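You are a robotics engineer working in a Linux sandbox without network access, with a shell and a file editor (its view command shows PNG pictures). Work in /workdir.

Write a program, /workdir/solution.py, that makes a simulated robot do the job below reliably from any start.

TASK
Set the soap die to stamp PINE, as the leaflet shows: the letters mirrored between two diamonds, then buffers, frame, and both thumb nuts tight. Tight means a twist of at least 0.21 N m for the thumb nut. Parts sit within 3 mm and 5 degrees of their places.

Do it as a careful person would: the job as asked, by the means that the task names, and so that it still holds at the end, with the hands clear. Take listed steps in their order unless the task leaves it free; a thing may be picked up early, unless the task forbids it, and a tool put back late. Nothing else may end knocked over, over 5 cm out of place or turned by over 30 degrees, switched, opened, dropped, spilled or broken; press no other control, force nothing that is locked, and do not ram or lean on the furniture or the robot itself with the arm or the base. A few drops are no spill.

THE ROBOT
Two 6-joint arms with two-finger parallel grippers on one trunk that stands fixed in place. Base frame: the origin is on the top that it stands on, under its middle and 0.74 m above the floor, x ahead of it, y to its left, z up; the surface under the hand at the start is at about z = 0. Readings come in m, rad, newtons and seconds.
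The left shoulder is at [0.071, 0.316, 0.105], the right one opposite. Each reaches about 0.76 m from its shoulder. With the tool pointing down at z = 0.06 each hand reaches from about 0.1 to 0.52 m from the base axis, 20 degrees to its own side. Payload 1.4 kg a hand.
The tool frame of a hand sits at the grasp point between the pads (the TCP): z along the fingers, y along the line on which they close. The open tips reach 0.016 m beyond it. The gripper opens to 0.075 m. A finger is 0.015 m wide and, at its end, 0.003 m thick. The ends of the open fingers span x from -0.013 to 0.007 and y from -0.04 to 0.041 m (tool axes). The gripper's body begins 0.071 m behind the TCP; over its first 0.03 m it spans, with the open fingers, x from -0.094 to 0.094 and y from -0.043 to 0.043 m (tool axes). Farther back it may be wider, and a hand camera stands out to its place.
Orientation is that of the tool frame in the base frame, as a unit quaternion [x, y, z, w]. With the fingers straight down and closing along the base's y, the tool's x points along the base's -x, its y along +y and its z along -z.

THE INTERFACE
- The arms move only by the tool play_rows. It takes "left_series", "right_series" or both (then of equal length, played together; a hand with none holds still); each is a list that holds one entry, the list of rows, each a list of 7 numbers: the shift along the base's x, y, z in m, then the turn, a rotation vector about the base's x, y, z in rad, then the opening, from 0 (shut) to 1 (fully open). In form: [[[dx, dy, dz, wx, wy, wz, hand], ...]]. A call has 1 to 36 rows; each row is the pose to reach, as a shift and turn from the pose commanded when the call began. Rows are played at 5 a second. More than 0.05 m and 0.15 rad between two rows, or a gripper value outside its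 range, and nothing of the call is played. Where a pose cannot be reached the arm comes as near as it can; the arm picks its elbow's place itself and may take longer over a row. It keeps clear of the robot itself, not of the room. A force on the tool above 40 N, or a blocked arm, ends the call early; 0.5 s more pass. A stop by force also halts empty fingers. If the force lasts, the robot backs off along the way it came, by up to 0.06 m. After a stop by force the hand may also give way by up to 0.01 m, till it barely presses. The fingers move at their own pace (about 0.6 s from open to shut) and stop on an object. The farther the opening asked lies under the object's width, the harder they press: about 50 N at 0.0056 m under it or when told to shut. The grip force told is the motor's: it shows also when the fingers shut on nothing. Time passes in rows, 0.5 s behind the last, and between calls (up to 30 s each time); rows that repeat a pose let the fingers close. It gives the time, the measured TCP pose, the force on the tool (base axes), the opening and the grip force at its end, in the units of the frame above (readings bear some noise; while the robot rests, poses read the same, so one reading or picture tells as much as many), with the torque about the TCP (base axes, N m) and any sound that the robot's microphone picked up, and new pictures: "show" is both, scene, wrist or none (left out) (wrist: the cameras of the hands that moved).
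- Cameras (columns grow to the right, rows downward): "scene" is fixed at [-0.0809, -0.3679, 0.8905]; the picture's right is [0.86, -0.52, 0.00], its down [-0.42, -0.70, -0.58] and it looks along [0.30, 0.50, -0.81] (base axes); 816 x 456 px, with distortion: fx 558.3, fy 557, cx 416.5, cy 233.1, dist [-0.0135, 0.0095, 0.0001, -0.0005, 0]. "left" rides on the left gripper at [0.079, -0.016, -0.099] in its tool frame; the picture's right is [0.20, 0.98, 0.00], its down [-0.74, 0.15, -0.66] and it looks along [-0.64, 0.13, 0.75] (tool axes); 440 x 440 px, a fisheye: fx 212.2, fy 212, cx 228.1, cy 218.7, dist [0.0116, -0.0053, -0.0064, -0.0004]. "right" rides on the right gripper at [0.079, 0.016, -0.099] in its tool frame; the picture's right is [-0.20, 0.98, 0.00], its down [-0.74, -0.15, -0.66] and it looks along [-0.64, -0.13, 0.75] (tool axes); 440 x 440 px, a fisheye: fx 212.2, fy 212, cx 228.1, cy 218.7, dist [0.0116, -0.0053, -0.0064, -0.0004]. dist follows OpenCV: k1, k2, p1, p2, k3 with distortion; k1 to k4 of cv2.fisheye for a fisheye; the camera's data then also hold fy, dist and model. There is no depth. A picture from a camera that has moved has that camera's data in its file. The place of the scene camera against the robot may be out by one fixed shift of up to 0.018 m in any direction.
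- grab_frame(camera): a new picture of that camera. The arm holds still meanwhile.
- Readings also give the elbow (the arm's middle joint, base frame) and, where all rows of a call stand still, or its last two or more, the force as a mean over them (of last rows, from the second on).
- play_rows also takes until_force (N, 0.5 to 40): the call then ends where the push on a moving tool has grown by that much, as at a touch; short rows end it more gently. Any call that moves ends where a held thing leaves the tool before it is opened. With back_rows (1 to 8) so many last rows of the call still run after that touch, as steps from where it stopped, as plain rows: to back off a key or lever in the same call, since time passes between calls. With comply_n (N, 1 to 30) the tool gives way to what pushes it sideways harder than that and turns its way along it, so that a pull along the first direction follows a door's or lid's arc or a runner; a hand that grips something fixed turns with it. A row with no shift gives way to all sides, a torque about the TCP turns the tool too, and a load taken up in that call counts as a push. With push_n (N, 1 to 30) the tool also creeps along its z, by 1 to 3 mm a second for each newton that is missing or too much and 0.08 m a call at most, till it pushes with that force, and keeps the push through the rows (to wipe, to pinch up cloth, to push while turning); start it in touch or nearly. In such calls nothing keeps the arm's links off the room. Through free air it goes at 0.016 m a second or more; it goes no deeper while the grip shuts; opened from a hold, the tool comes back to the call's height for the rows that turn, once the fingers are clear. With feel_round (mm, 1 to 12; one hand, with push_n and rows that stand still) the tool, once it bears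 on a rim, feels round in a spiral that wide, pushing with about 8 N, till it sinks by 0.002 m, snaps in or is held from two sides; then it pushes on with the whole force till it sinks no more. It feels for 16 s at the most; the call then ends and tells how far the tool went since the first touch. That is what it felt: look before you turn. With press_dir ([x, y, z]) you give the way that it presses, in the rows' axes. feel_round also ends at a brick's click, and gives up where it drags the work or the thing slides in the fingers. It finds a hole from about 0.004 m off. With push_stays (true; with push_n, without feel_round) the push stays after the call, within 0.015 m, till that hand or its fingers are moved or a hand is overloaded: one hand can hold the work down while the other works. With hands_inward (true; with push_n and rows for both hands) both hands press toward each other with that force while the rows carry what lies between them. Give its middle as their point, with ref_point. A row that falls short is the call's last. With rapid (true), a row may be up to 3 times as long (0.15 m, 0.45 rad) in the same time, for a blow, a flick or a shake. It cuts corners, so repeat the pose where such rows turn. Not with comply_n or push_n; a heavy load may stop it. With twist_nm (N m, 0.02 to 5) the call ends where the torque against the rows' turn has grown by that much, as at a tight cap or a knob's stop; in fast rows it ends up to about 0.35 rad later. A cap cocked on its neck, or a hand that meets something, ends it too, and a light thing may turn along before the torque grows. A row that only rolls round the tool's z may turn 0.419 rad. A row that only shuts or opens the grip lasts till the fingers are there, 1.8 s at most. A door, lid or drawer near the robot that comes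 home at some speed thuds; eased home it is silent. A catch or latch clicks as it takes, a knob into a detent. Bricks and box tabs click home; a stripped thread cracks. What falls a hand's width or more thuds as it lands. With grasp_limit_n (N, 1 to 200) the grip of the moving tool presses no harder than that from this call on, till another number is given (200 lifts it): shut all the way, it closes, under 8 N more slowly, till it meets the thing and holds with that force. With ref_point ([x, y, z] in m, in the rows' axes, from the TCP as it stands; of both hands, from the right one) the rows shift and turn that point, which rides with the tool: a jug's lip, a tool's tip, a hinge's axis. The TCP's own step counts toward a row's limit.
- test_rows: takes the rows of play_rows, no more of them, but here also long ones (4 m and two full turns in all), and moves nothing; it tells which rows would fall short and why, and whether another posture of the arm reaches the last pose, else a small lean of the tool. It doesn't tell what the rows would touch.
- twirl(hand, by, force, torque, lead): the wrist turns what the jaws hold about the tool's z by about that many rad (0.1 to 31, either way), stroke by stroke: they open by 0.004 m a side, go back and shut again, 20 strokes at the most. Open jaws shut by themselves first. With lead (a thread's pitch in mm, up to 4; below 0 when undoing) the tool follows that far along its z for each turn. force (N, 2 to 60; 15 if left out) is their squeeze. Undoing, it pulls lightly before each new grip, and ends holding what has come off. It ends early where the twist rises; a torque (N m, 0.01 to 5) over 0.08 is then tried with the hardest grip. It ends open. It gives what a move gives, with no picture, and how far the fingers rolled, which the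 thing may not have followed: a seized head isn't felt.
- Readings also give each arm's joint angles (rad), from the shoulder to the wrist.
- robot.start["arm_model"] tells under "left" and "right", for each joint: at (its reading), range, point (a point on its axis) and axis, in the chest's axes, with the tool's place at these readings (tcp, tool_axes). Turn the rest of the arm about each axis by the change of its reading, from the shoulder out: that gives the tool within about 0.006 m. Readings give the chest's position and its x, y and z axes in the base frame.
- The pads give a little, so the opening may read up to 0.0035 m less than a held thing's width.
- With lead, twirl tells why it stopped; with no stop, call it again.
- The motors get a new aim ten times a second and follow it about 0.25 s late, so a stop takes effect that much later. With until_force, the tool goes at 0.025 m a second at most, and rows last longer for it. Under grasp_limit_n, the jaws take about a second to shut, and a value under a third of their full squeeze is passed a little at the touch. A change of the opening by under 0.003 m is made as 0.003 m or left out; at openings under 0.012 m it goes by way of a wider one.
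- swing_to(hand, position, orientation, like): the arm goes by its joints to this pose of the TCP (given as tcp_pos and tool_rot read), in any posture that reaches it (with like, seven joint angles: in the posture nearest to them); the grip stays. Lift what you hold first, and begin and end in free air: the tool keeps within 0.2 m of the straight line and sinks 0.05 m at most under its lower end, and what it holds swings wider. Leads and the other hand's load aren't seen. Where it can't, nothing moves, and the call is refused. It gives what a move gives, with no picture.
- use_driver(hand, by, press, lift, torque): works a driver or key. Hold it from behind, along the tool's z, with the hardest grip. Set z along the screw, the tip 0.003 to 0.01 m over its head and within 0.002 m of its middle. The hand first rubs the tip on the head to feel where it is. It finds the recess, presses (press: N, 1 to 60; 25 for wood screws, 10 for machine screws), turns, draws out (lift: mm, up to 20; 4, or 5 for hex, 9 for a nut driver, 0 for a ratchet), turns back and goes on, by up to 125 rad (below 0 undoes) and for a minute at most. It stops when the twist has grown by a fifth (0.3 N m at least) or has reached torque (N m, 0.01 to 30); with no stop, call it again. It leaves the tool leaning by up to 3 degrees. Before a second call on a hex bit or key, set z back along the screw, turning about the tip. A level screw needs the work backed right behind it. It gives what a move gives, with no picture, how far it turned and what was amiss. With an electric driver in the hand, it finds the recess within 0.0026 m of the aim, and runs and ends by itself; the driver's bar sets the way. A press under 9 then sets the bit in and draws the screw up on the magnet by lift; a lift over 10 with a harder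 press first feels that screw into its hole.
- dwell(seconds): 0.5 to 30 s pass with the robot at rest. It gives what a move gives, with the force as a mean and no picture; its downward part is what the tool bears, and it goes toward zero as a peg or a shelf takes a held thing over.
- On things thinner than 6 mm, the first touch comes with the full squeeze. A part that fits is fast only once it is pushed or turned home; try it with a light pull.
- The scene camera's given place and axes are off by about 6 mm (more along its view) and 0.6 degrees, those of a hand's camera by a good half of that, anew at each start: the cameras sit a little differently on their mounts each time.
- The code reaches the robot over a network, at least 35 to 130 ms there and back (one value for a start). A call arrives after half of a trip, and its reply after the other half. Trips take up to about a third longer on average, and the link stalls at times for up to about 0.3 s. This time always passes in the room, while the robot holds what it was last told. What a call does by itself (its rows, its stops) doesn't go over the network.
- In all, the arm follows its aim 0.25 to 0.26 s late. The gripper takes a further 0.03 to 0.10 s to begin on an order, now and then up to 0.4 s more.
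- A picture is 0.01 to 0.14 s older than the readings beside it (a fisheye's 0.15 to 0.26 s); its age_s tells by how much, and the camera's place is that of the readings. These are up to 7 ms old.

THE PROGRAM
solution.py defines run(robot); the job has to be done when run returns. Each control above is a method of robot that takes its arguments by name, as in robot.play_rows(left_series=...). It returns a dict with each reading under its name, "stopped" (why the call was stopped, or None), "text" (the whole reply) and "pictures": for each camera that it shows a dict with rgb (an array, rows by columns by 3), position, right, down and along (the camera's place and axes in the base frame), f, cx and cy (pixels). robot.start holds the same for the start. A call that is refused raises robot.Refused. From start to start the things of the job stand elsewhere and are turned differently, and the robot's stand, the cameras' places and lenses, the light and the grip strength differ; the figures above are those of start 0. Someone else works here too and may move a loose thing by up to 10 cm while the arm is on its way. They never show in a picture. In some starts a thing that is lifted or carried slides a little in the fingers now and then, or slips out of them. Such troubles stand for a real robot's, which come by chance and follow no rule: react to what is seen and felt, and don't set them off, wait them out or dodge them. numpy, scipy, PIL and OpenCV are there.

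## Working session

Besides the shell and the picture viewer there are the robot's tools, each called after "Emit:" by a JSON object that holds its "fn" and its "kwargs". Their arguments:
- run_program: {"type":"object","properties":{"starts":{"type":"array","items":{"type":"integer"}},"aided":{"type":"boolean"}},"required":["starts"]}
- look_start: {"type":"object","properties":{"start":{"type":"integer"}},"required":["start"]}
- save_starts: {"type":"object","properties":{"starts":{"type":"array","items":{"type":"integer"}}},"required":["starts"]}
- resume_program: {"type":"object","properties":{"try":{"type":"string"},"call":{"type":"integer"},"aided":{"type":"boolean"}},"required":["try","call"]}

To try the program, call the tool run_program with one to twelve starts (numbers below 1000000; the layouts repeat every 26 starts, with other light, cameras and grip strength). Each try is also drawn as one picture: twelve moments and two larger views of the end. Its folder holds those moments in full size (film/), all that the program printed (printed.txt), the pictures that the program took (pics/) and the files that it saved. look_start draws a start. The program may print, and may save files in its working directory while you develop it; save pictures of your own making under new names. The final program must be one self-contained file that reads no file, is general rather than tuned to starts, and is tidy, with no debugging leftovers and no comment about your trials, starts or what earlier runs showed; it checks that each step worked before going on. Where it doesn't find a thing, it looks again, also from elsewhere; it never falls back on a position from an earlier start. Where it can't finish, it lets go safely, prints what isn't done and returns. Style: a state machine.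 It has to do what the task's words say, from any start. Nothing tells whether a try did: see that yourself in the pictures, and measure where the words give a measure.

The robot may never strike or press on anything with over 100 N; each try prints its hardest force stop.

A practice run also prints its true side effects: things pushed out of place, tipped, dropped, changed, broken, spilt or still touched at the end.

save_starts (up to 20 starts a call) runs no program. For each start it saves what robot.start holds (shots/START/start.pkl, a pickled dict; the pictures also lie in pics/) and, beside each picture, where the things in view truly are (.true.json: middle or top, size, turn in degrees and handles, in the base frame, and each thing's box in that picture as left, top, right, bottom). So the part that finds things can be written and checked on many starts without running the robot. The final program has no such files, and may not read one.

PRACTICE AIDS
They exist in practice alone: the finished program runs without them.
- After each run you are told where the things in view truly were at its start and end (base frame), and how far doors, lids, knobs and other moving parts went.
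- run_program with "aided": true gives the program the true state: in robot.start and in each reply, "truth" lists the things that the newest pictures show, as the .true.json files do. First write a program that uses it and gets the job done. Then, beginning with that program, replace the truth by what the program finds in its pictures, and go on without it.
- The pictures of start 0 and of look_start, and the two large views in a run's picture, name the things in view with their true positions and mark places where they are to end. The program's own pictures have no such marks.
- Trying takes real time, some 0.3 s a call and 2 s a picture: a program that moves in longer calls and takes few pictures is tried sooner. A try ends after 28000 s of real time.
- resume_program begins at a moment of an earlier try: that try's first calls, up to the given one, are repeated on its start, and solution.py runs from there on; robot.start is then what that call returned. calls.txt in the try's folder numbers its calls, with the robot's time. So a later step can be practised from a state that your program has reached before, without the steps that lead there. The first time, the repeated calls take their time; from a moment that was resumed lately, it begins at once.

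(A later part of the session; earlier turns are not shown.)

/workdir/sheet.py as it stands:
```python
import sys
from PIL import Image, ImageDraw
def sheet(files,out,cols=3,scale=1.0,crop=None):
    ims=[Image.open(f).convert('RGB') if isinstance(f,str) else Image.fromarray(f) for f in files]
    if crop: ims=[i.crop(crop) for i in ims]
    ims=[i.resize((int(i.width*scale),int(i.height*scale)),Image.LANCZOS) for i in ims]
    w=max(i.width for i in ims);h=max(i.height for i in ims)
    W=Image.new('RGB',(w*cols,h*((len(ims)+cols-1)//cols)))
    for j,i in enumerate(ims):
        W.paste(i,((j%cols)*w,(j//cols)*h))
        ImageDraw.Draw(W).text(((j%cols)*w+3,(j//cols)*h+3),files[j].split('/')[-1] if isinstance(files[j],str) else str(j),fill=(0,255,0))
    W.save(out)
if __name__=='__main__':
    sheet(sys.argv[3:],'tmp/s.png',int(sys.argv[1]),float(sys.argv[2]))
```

View /workdir/tmp/s1.png

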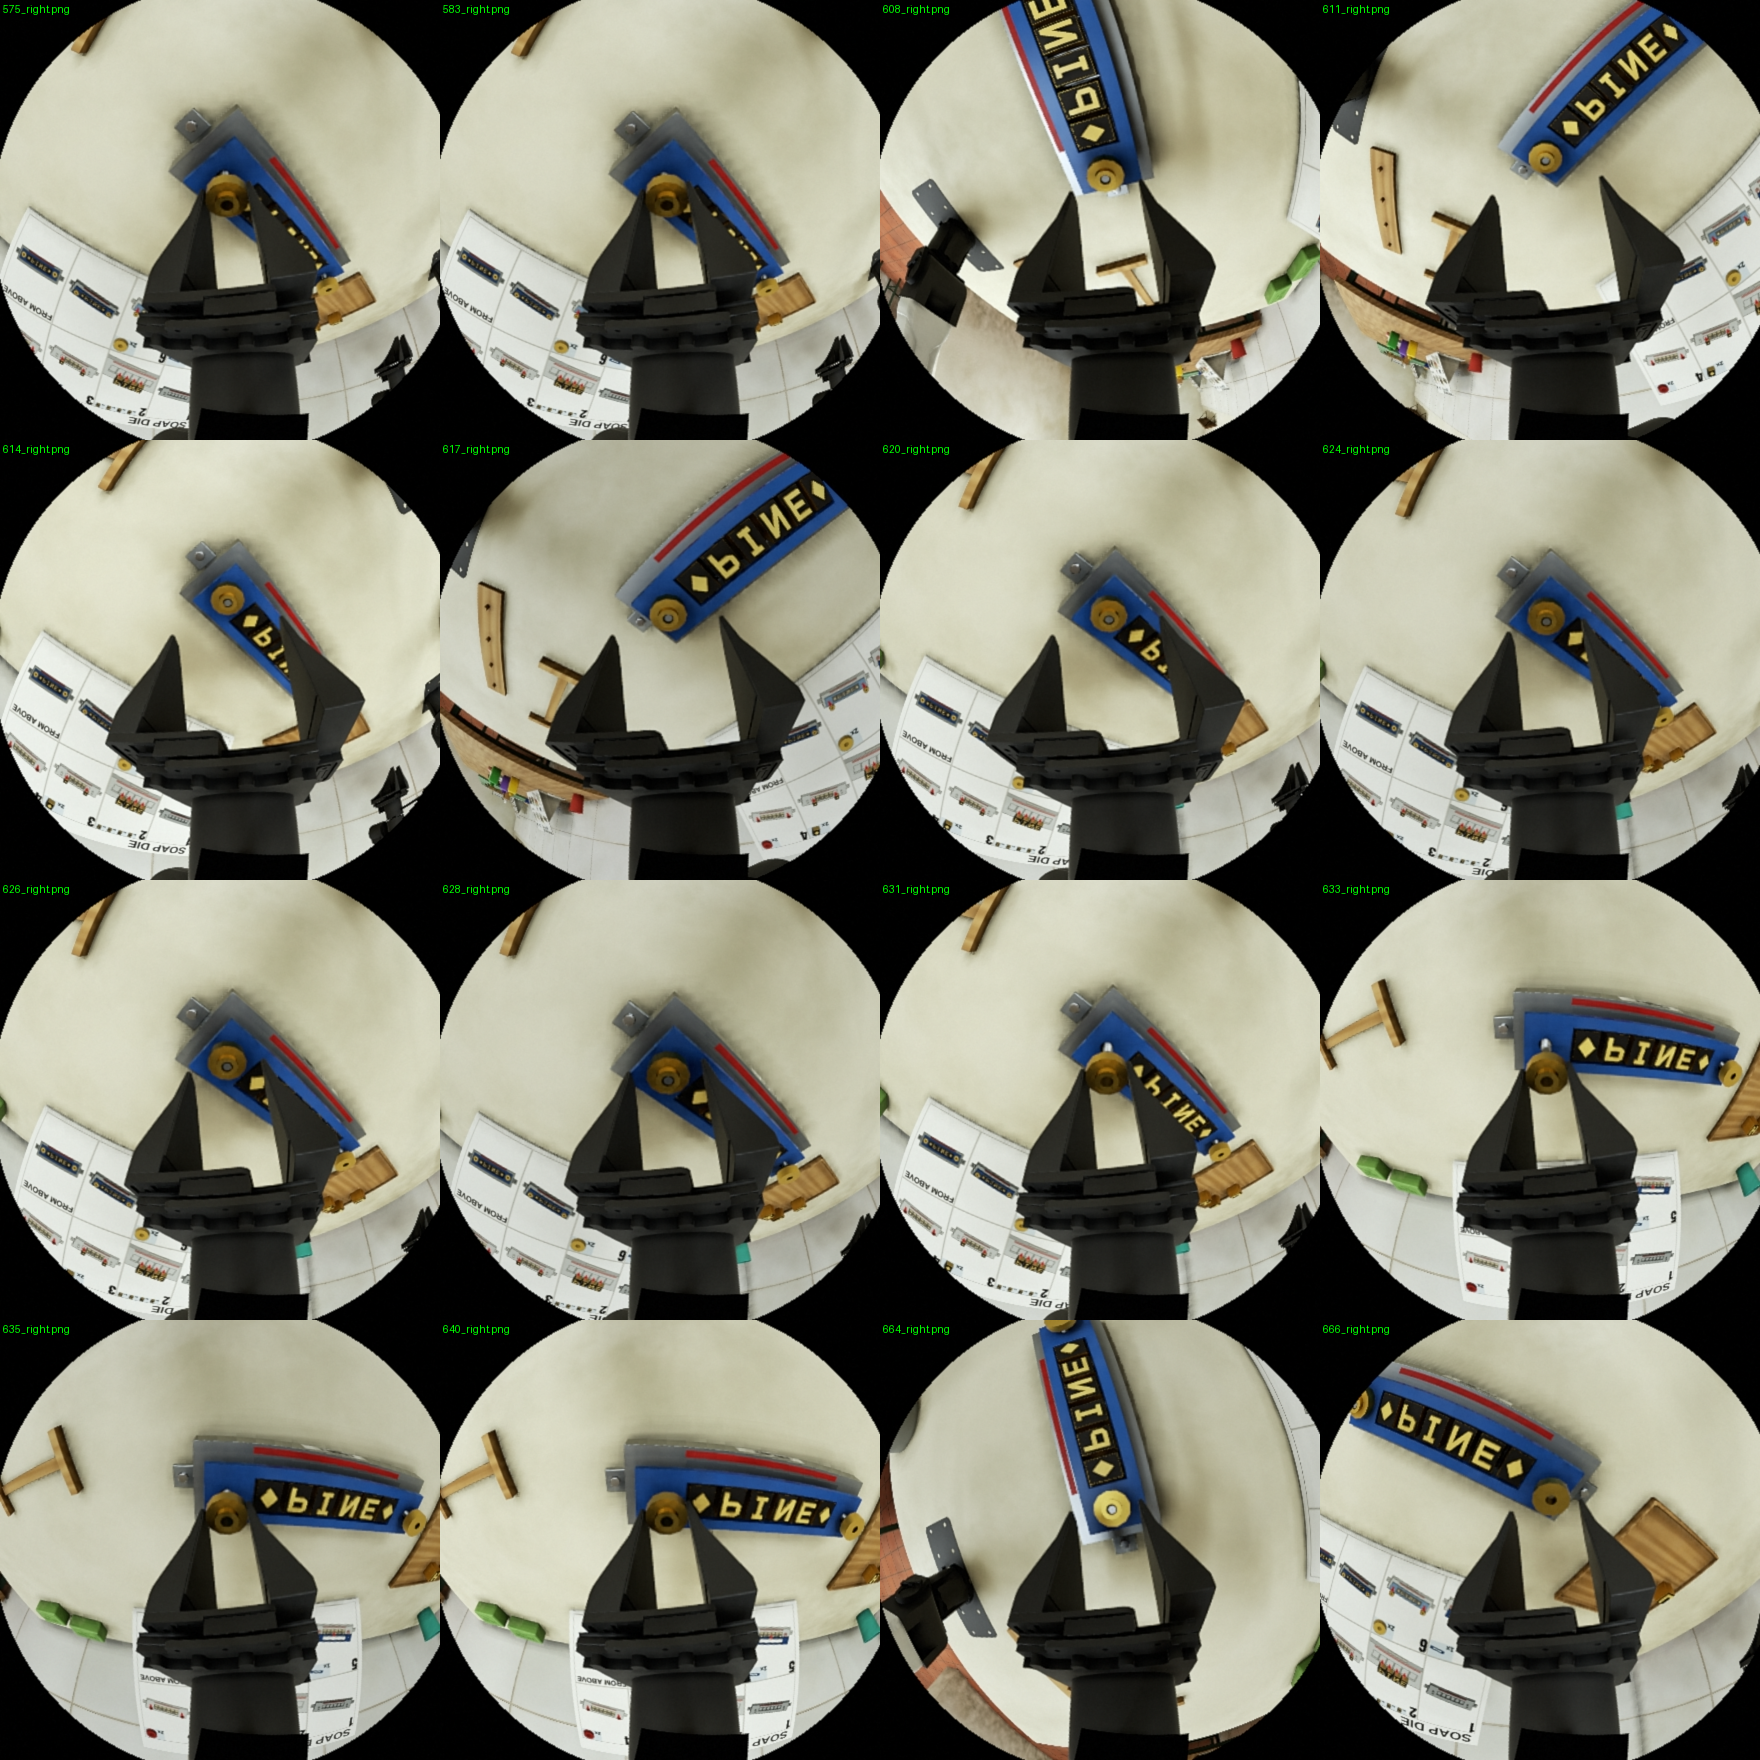

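View /workdir/tmp/s.png

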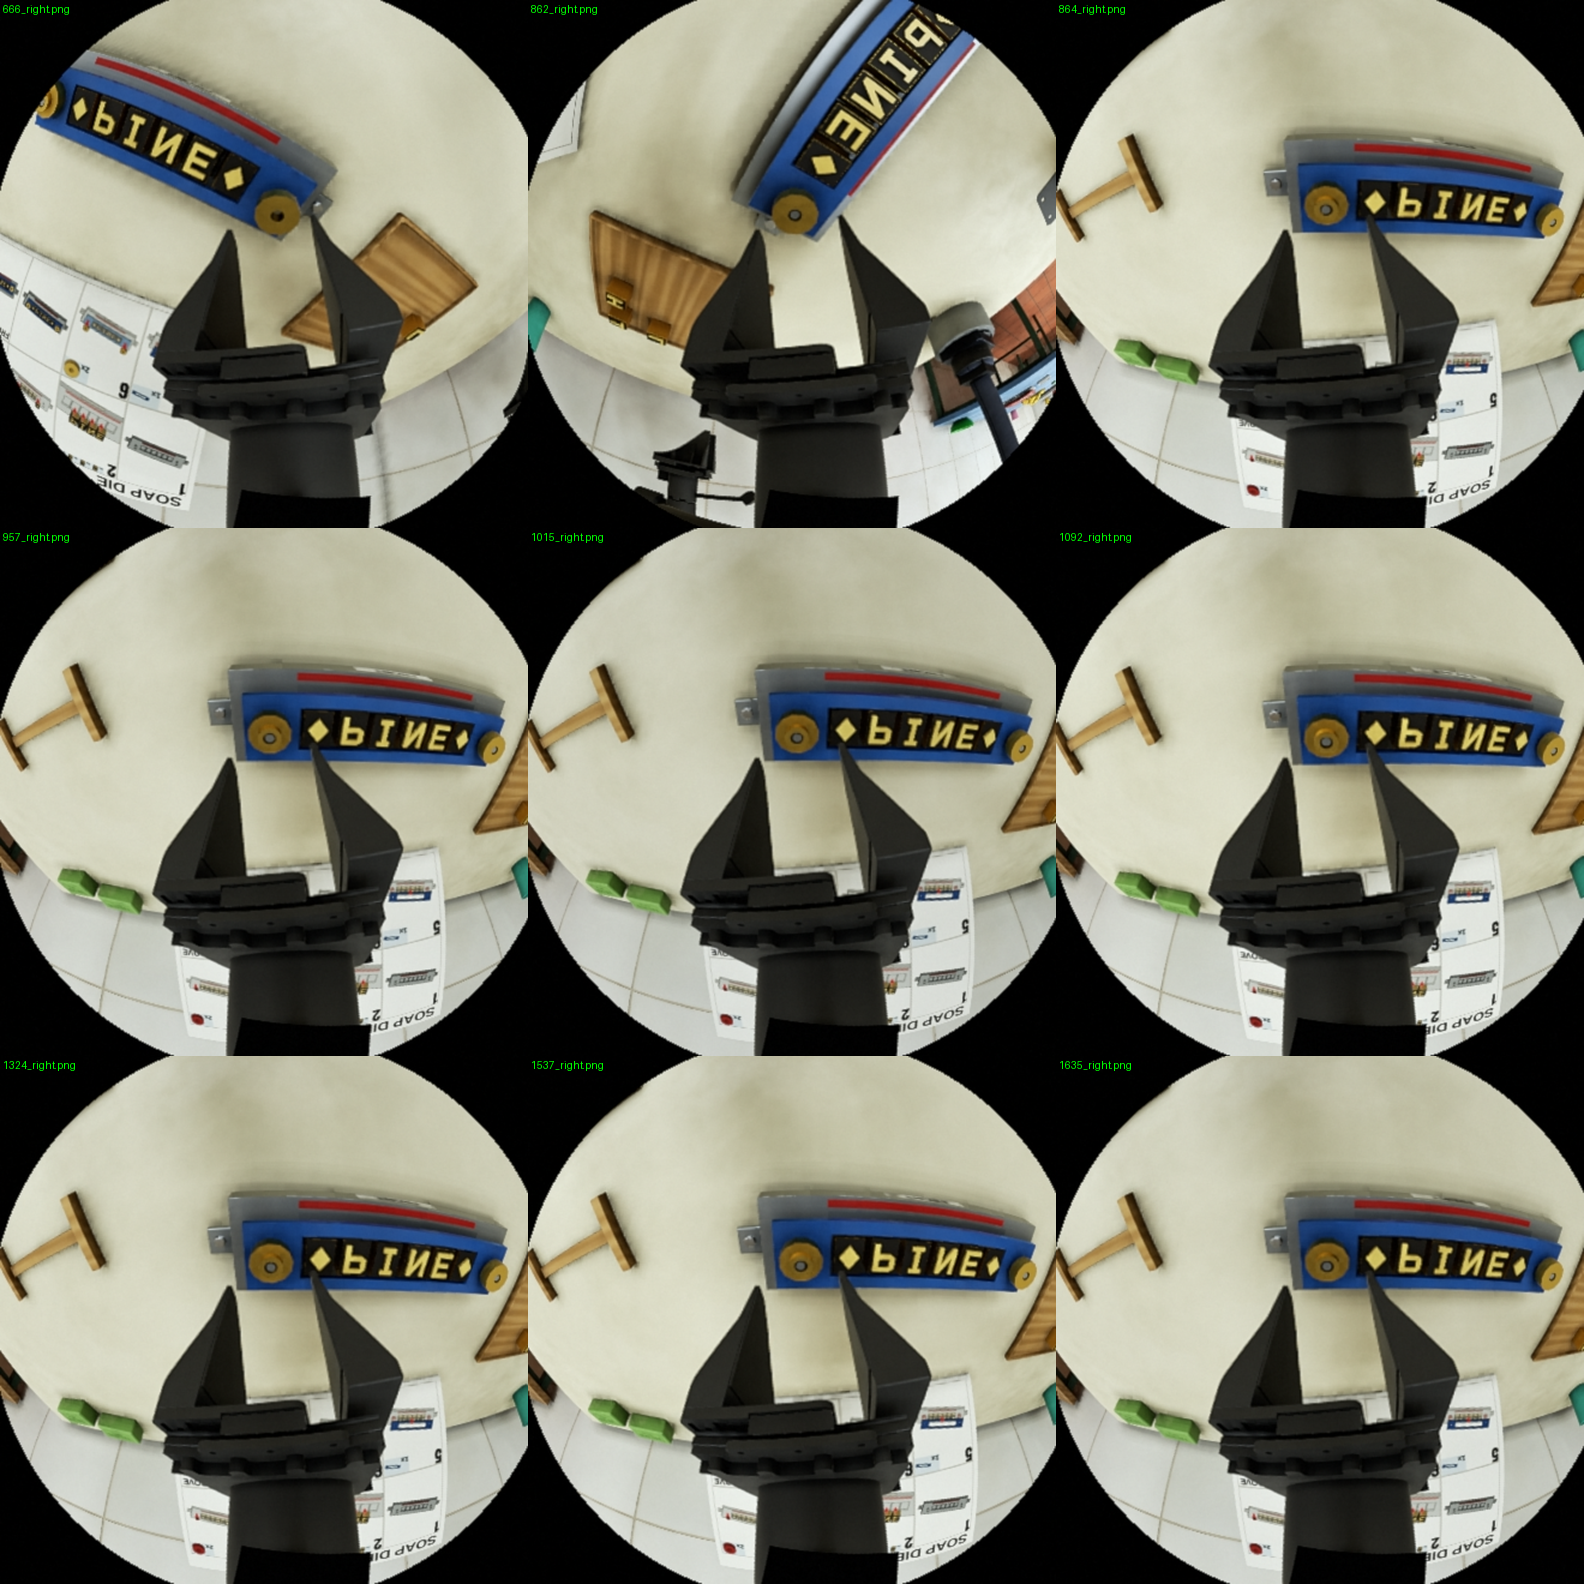

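```bash
cd /workdir && P=runs/032_start122/pics; python3 sheet.py 4 1.0 $(for n in 499 503 506 510 512 516 523 526 529 534 536 538 541 543 545 549; do echo $P/${n}_right.png; done)
```

```text
(no output)
```

View /workdir/tmp/s.png

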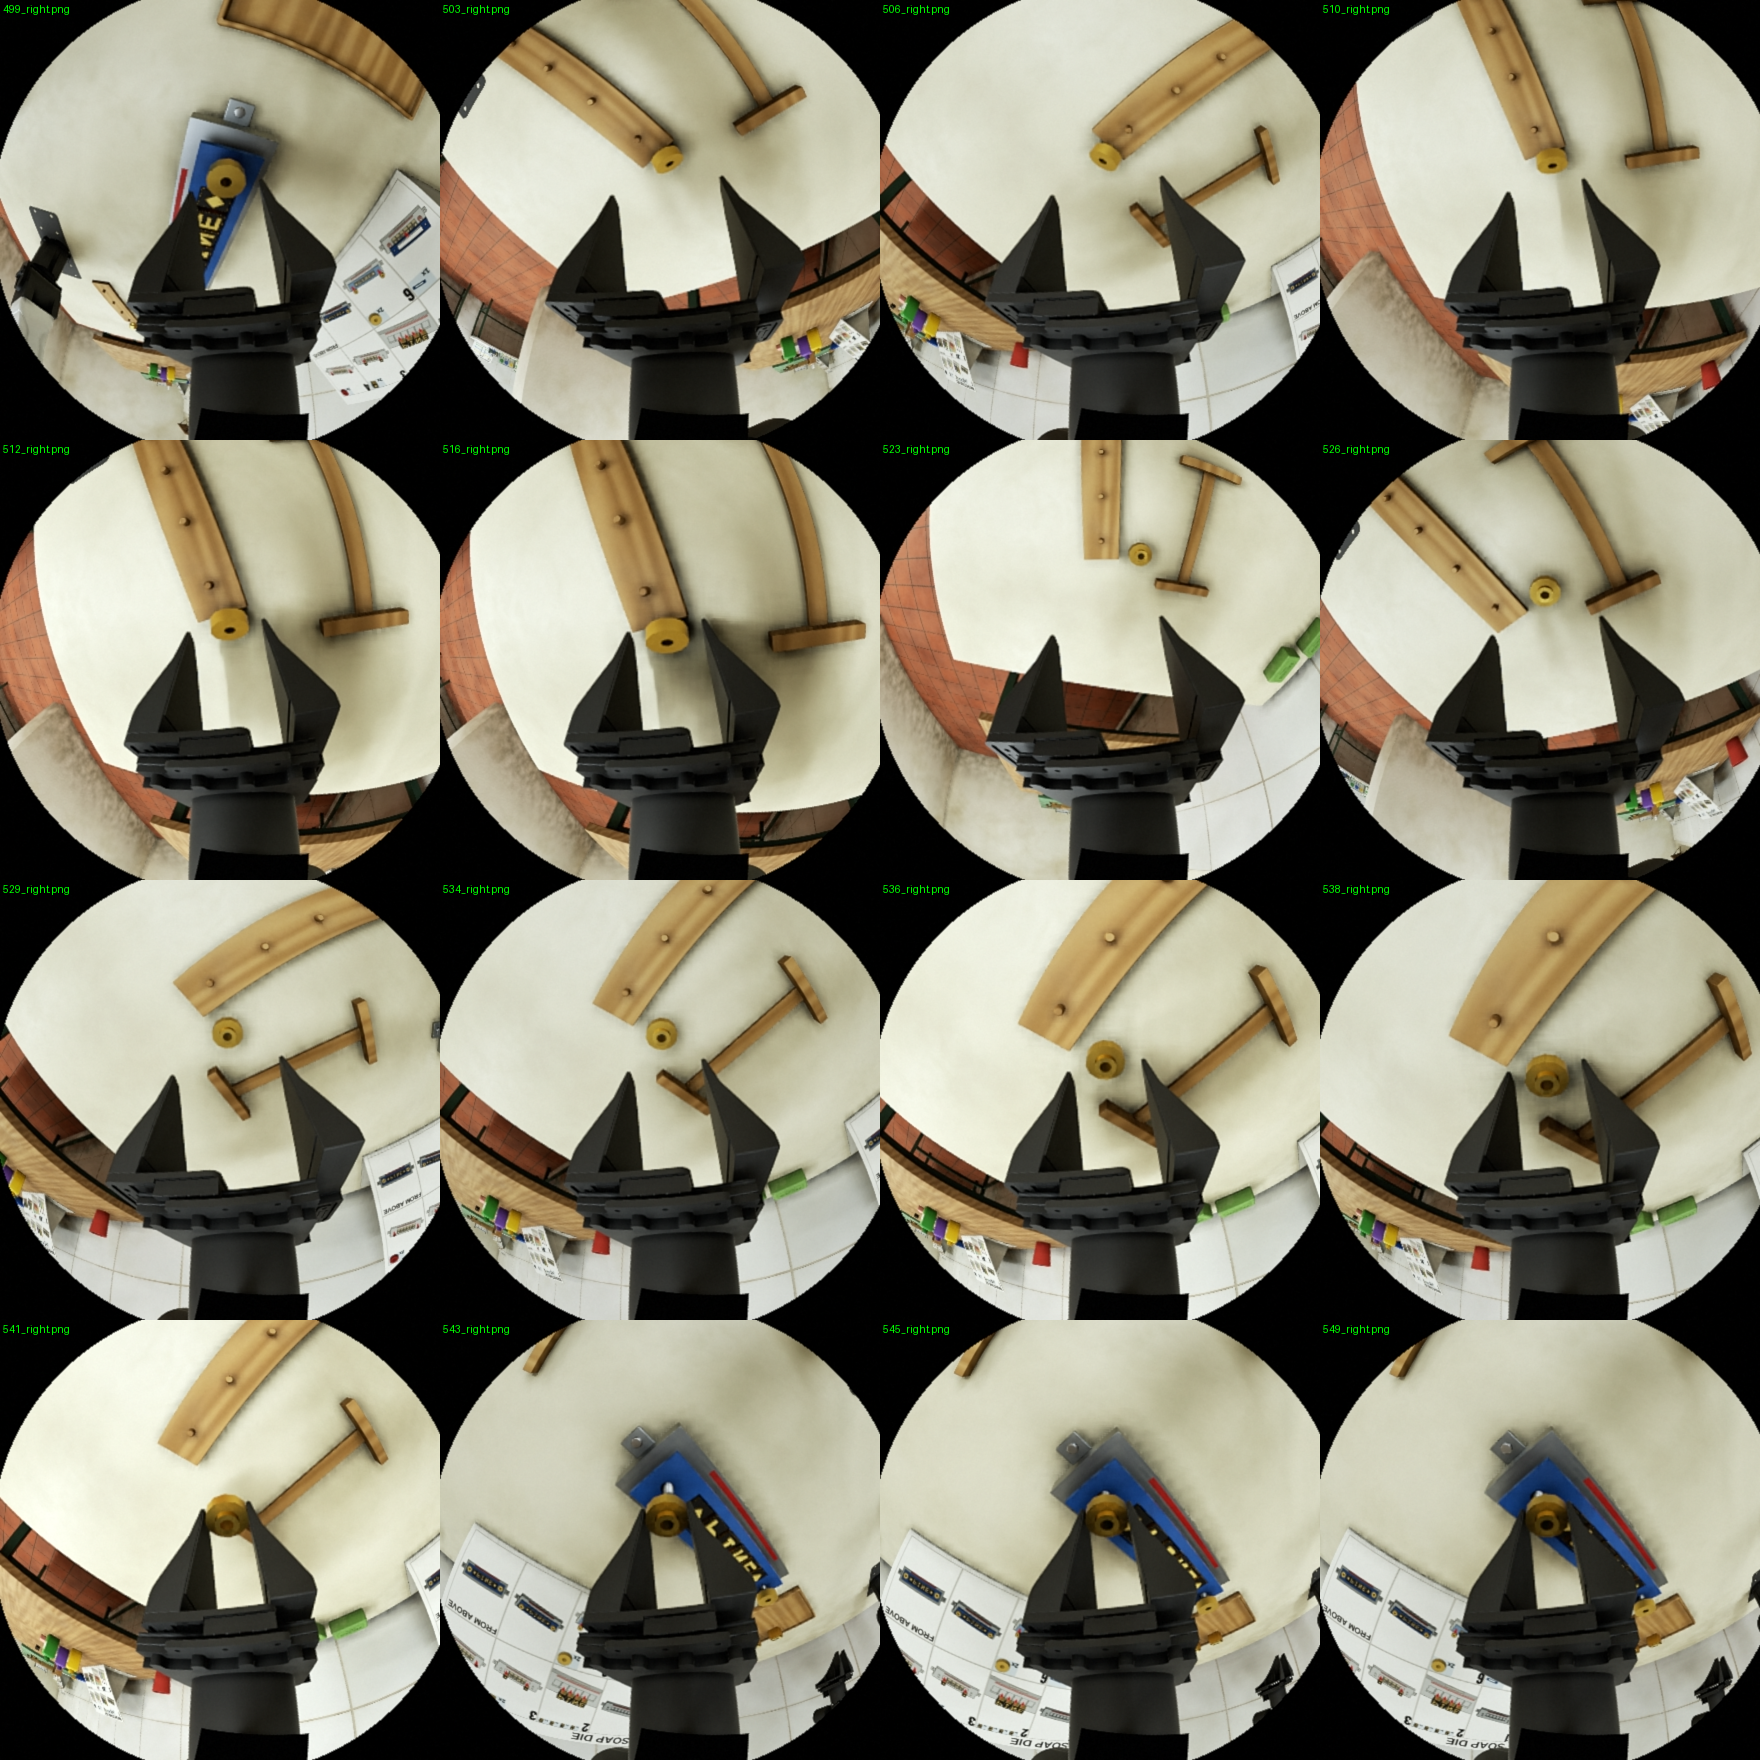

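```bash
cd /workdir && cat src/40_shapes.py src/45_fit.py
```

```text
# ---------------------------------------------------------------- the things and their edges

# Mixes of red, green and blue that fall off across an edge, from the face to what lies beyond it;
# the last one may rise as well.
NONE, BRIGHT, DARK, GREY, STRIPE, RUBBER, BLUE, BLUE_RIM, BRASS, BROWN, GLYPH, EITHER = range(12)
CONTRASTS = np.array([(0, 0, 0), (0.3, 0.4, 0.3), (-0.3, -0.4, -0.3), (-0.5, -0.5, 1), (0.7, -0.7, 0),
                      (0.5, -0.8, 0), (-0.7, 0, 0.7), (-0.9, 0, 0.4), (-1, 2, -1.2), (0.45, 0, -0.9),
                      (0.2, 0.5, 0), (0.3, 0.4, 0)], np.float32)


def rectangle(half_x, half_y, y=0.0):
    return np.array([(-half_x, y - half_y), (half_x, y - half_y), (half_x, y + half_y), (-half_x, y + half_y)])


def circle(radius, x=0.0, corners=24):
    turn = np.arange(corners) * 2 * np.pi / corners
    return np.c_[x + radius * np.cos(turn), radius * np.sin(turn)]


def edge(a, b, face, side, contrasts, step):
    """Sample points of an edge between two faces: place, direction, both normals and three contrasts,
    which apply when only the first face, only the second or both are turned to the camera."""
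    length = np.linalg.norm(b - a)
    count = max(1, int(round(length / step)) - 1)
    share = np.arange(1, count + 1)[:, None] / (count + 1)
    return np.hstack([a + share * (b - a), np.tile(np.r_[(b - a) / length, face, side, contrasts], (count, 1))])


def outline(corners, z, face, contrasts, step):
    """The edges of a level polygon; what it bounds lies to the left of its sides."""
    points = np.c_[corners, np.full(len(corners), z)]
    return np.vstack([edge(a, b, face, unit(np.cross(b - a, Z)), contrasts, step)
                      for a, b in zip(points, np.roll(points, -1, 0))])


def mark(corners, z, contrast, step, face=Z):
    return outline(corners, z, face, (contrast, NONE, contrast), step)


def prism(corners, bottom, top, contrasts, step, top_contrasts=None):
    """The edges of an upright prism; the contrasts are those of its caps' edges."""
    points = np.c_[corners, np.zeros(len(corners))]
    normals = unit(np.cross(np.roll(points, -1, 0) - points, Z))
    posts = [edge(p + bottom * Z, p + top * Z, before, after, (contrasts[1], contrasts[1], NONE), step)
             for p, before, after in zip(points, np.roll(normals, 1, 0), normals)]
    caps = [outline(corners, top, Z, top_contrasts or contrasts, step), outline(corners, bottom, -Z, contrasts, step)]
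    return np.vstack(caps + posts)


@dataclass(eq=False)
class Shape:
    name: str
    half: np.ndarray
    edges: np.ndarray
    round: bool = False


@dataclass(eq=False)
class Body:
    """A thing of a known shape; T is the pose of its middle."""
    shape: Shape
    T: np.ndarray
    sure: bool = True

    @property
    def place(self):
        return self.T[:3, 3]

    @property
    def corners(self):
        return apply(self.T, self.shape.half * list(itertools.product((-1, 1), repeat=3)))

    def hides(self, eye, points, margin=1.2 * MM):
        """Which of the points lie behind this body, seen from the eye."""
        back = inv(self.T)
        start, way = apply(back, eye), (points - eye) @ self.T[:3, :3]
        half = self.shape.half + margin
        with np.errstate(divide='ignore', invalid='ignore'):
            ends = np.stack([(-half - start) / way, (half - start) / way])
        enter, leave = ends.min(0).max(-1), ends.max(0).min(-1)
        return (enter < leave) & (leave > 0) & (enter < 1)

    def distance(self, points):
        """How far the points are outside this body (below zero: inside)."""
        local = np.abs((points - self.place) @ self.T[:3, :3])
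        if self.shape.round:
            local = np.stack([np.hypot(local[..., 0], local[..., 1]), 0 * local[..., 1], local[..., 2]], -1)
        over = local - self.shape.half
        return np.linalg.norm(np.maximum(over, 0), axis=-1) + np.minimum(over.max(-1), 0)


def lug_end(way):
    """The outer edges of a lug at the die's foot; the upper one counts only where the die does not hide it."""
    a, b = (0.152 * way + y * Y - DIE_TOP * Z for y in (-0.011, 0.011))
    return np.vstack([edge(a + 0.0046 * Z, b + 0.0046 * Z, unit(0.85 * way + Z), way, (GREY, NONE, NONE), 1.5 * MM),
                      edge(a, b, -Z, way, (NONE, GREY, NONE), 1.5 * MM)])


DIE_HEIGHT = 0.020
DIE_TOP = DIE_HEIGHT / 2
STRIPE_Y = -0.03375
STUD_X, STUD_TOP = 0.100, 0.052
DIE = Shape('die', np.array([0.130, 0.040, DIE_TOP]), np.vstack([
    outline(rectangle(0.130, 0.0403, 0.0004), DIE_TOP, Z, (GREY, NONE, NONE), 3 * MM),
    mark(rectangle(0.080, 0.00295, STRIPE_Y), DIE_TOP, STRIPE, 3 * MM),
    mark(rectangle(0.0774, 0.0162), DIE_TOP, DARK, 2.5 * MM), lug_end(X), lug_end(-X)]))
TRAY_FLOOR = 0.005
TRAY = Shape('tray', np.array([0.100, 0.110, 0.006]),
             prism(rectangle(0.100, 0.110), -0.006, 0.006, (BROWN, BROWN, NONE), 4 * MM))
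BOARD = Shape('peg board', np.array([0.110, 0.022, 0.004]),
              prism(rectangle(0.110, 0.022), -0.004, 0.004, (BROWN, BROWN, NONE), 3 * MM))
# The frame's rest is an H of three bars, each with its place along the frame.
REST_BARS = [(Shape('bar', np.array([half_x, half_y, 0.007]), None), x)
             for half_x, half_y, x in ((0.0085, 0.04, -0.0835), (0.075, 0.007, 0), (0.0085, 0.04, 0.0835))]
LEAFLET = Shape('leaflet', np.array([0.230, 0.100, 0.150]), None)
LEAFLET_LEAN = 20 * DEG
# Stands for a small part of which no more is known than its rough place.
LUMP = Shape('lump', np.full(3, 0.02), None)
PEG = Shape('peg', np.array([0.003, 0.003, 0.008]), None, True)
STUD = Shape('stud', np.array([0.004, 0.004, 0.016]), None, True)
FRAME = Shape('frame', np.array([0.118, 0.027, 0.003]), np.vstack(
    [prism(rectangle(0.118, 0.027), -0.003, 0.003, (BLUE_RIM, BLUE_RIM, NONE), 3 * MM),
     mark(rectangle(0.078, 0.0165)[::-1], 0.003, BLUE, 3 * MM)]
    + [mark(circle(0.005, x, 12)[::-1], 0.003, BLUE, 3 * MM) for x in (-0.1, 0.1)]))
BUFFER = Shape('buffer', np.array([0.011, 0.011, 0.006]), np.vstack(
    [prism(circle(0.011), -0.006, 0.006, (RUBBER, RUBBER, NONE), 1.5 * MM)]
    + [mark(circle(0.0043, 0, 12)[::-1], 0.006 * side, RUBBER, 1.5 * MM, side * Z) for side in (-1, 1)]), True)
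NUT = Shape('thumb nut', np.array([0.015, 0.015, 0.0075]), np.vstack(
    [prism(circle(0.0148), -0.002, 0.0075, (BRASS, BROWN, EITHER), 1.5 * MM),
     outline(circle(0.0078), -0.0075, -Z, (NONE, NONE, BRIGHT), 1.5 * MM)]
    + [mark(circle(0.0042, 0, 12)[::-1], 0.0075 * side, BRIGHT, 1.5 * MM, side * Z) for side in (-1, 1)]), True)


def glyph_outlines(w=8.4, h=11.45, t=4.25):
    """The outlines of the mirrored glyphs on upright blocks, in mm."""
    v, g, m = w - t, h - t, t / 2
    return {
        'diamond': [[(0, -9.85), (7.55, 0), (0, 9.85), (-7.55, 0)]],
        'P': [[(v, -h), (w, -h), (w, h), (-4.75, h), (-w, 8.55), (-w, -0.25), (-4.75, -3.1), (v, -3.1)],
              [(-v, 1.1), (-v, g), (v, g), (v, 1.1)]],
        'I': [[(-5.5, -h), (5.5, -h), (5.5, -g), (m, -g), (m, g), (5.5, g), (5.5, h), (-5.5, h), (-5.5, g),
               (-m, g), (-m, -g), (-5.5, -g)]],
        'N': [[(-w, -h), (-v, -h), (v, 3), (v, -h), (w, -h), (w, h), (v, h), (-v, -3), (-v, h), (-w, h)]],
        'E': [[(-w, -h), (w, -h), (w, h), (-w, h), (-w, g), (v, g), (v, m), (-6.4, m), (-6.4, -m), (v, -m),
               (v, -g), (-w, -g)]],
        'L': [[(-w, -h), (w, -h), (w, h), (v, h), (v, -g), (-w, -g)]],
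        'T': [[(-m, -h), (m, -h), (m, g), (w, g), (w, h), (-w, h), (-w, g), (-m, g)]],
        'H': [[(-w, -h), (-v, -h), (-v, -m), (v, -m), (v, -h), (w, -h), (w, h), (v, h), (v, m), (-v, m),
               (-v, h), (-w, h)]]}


GLYPHS = glyph_outlines()
BLOCK_HALF = np.array([0.011, 0.015, 0.014])
BLOCKS = {name: Shape(name, BLOCK_HALF, np.vstack(
    [prism(rectangle(0.0111, 0.0149), -0.0124, 0.0116, (BROWN, BROWN, NONE), 2 * MM, (NONE, BROWN, NONE)),
     mark(rectangle(0.0103, 0.0144), 0.0117, DARK, 2.5 * MM)]
    + [mark(np.array(corners) * MM, 0.014, GLYPH, 1.6 * MM) for corners in outlines]))
    for name, outlines in GLYPHS.items()}
PLATE = np.c_[np.mgrid[-0.009:0.009:7j, -0.013:0.013:9j].reshape(2, -1).T, np.full(63, 0.012)]
# A block's bare body with each kind of face up, and how the block is turned in it.
CUBOIDS = [(Shape('cuboid', half, prism(rectangle(*half[:2]), -half[2], half[2], (BRASS, BROWN, EITHER), 2 * MM)), turn)
           for turn in turned(0 * Z, 90 * X, 90 * Y) for half in [np.abs(apply(turn, (0.0111, 0.0149, 0.012)))]]


# ---------------------------------------------------------------- fitting a shape to pictures

EDGE_NOISE, EDGE_BIAS = 0.9, 0.25
LOOSE = spread(12, 4)


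@dataclass
class Fit:
    T: np.ndarray
    information: np.ndarray
    support: float
    count: int

    def good(self, support, count):
        return self.support >= support and self.count >= count


def match_edges(view, edges, T, reach, blockers):
    """For the edge points that the view should show: where the picture has the edge, and how clearly."""
    eye = apply(inv(T), view.eye)
    towards = unit(eye - edges[:, :3])
    first, second = (towards * edges[:, 6:9]).sum(1) > 0, (towards * edges[:, 9:12]).sum(1) > 0
    contrast = np.select([first & second, first, second], [edges[:, 14], edges[:, 12], edges[:, 13]]).astype(int)
    keep = (contrast != NONE) & view.sees(apply(T, edges[:, :3]), blockers)
    edges, contrast = edges[keep], contrast[keep]
    if not len(edges):
        return None
    at, ahead, beyond = view.project(apply(T, edges[:, :3] + 1e-4 * np.stack(
        [0 * edges[:, :3], edges[:, 3:6], edges[:, 9:12]])))
    along = unit(ahead - at)
    normal = along[:, ::-1] * [1, -1]
    normal *= np.sign((normal * (beyond - at)).sum(1))[:, None]
    offsets = np.arange(-reach - 1.5, reach + 1.6, 0.5)
    across = at[:, None] + offsets[:, None] * normal[:, None]
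    pixels = np.array([across + side * along[:, None] for side in (-1, 0, 1)])
    colours = view.sample(view.colour, pixels, cv2.INTER_CUBIC).mean(0)
    gain = np.clip(100 / (colours.mean((1, 2)) + 1), 1, 2)
    profile = (colours * CONTRASTS[contrast][:, None]).sum(-1) * gain[:, None]
    fall = profile[:, :-2] - profile[:, 2:]
    fall = (fall[:, :-2] + 2 * fall[:, 1:-1] + fall[:, 2:]) / 4
    fall[contrast == EITHER] = np.abs(fall[contrast == EITHER])
    before, here, after, offsets = fall[:, :-2], fall[:, 1:-1], fall[:, 2:], offsets[3:-3]
    peaks = np.where((here >= before) & (here > after), here, 0)
    best = np.arange(len(edges)), np.argmax(peaks * np.exp(-0.5 * (offsets / reach) ** 2), 1)
    bend = np.minimum(before[best] - 2 * here[best] + after[best], -1e-6)
    offset = offsets[best[1]] + 0.5 * np.clip(0.5 * (before[best] - after[best]) / bend, -1, 1)
    return edges[:, :3], at + offset[:, None] * normal, normal, np.clip((peaks[best] - 3) / 5, 0, 1), contrast


def edge_misses(view, T, points, found, normal):
    """How many pixels each edge point is off, and how that changes with a step of T."""
    world = apply(T, points)
    pixels = view.project(world + 1e-5 * np.vstack([np.zeros(3), np.eye(3)])[:, None])
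    miss = ((pixels - found) * normal).sum(-1)
    slope = (miss[1:] - miss[0]).T / 1e-5
    return miss[0], np.hstack([slope, np.cross(world - T[:3, 3], slope)])


def fit(shape, guess, views, prior, blockers=(), reaches=(6, 3, 2), start=None):
    """The pose near the guess (whose covariance is prior) at which the shape's edges meet the pictures'."""
    T, stiffness = guess if start is None else start, np.linalg.inv(prior)
    information, hits = np.zeros((6, 6)), np.zeros(0)
    for reach in reaches:
        matches = [(view, match_edges(view, shape.edges, T, reach, blockers)) for view in views]
        for width in np.maximum(reach * np.array([0.6, 0.36, 0.22]), 0.7):
            information, pull, hits = np.zeros((6, 6)), -stiffness @ step_to(guess, T), np.zeros(0)
            for view, match in matches:
                if match is not None:
                    miss, J = edge_misses(view, T, *match[:3])
                    weight = match[3] / (1 + (miss / width) ** 2) ** 2 / EDGE_NOISE ** 2
                    kinds = np.eye(len(CONTRASTS))[match[4]] * weight[:, None]
                    shared = J.T @ kinds / (kinds.sum(0) + EDGE_BIAS ** -2)
                    gain = J.T * weight - shared @ kinds.T
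                    information += gain @ J
                    pull -= gain @ miss
                    hits = np.r_[hits, match[3] * np.exp(-0.5 * (miss / 0.8) ** 2)]
            T = moved(T, np.linalg.solve(information + stiffness, pull))
    return Fit(T, information, hits.mean() if len(hits) else 0.0, len(hits))
```

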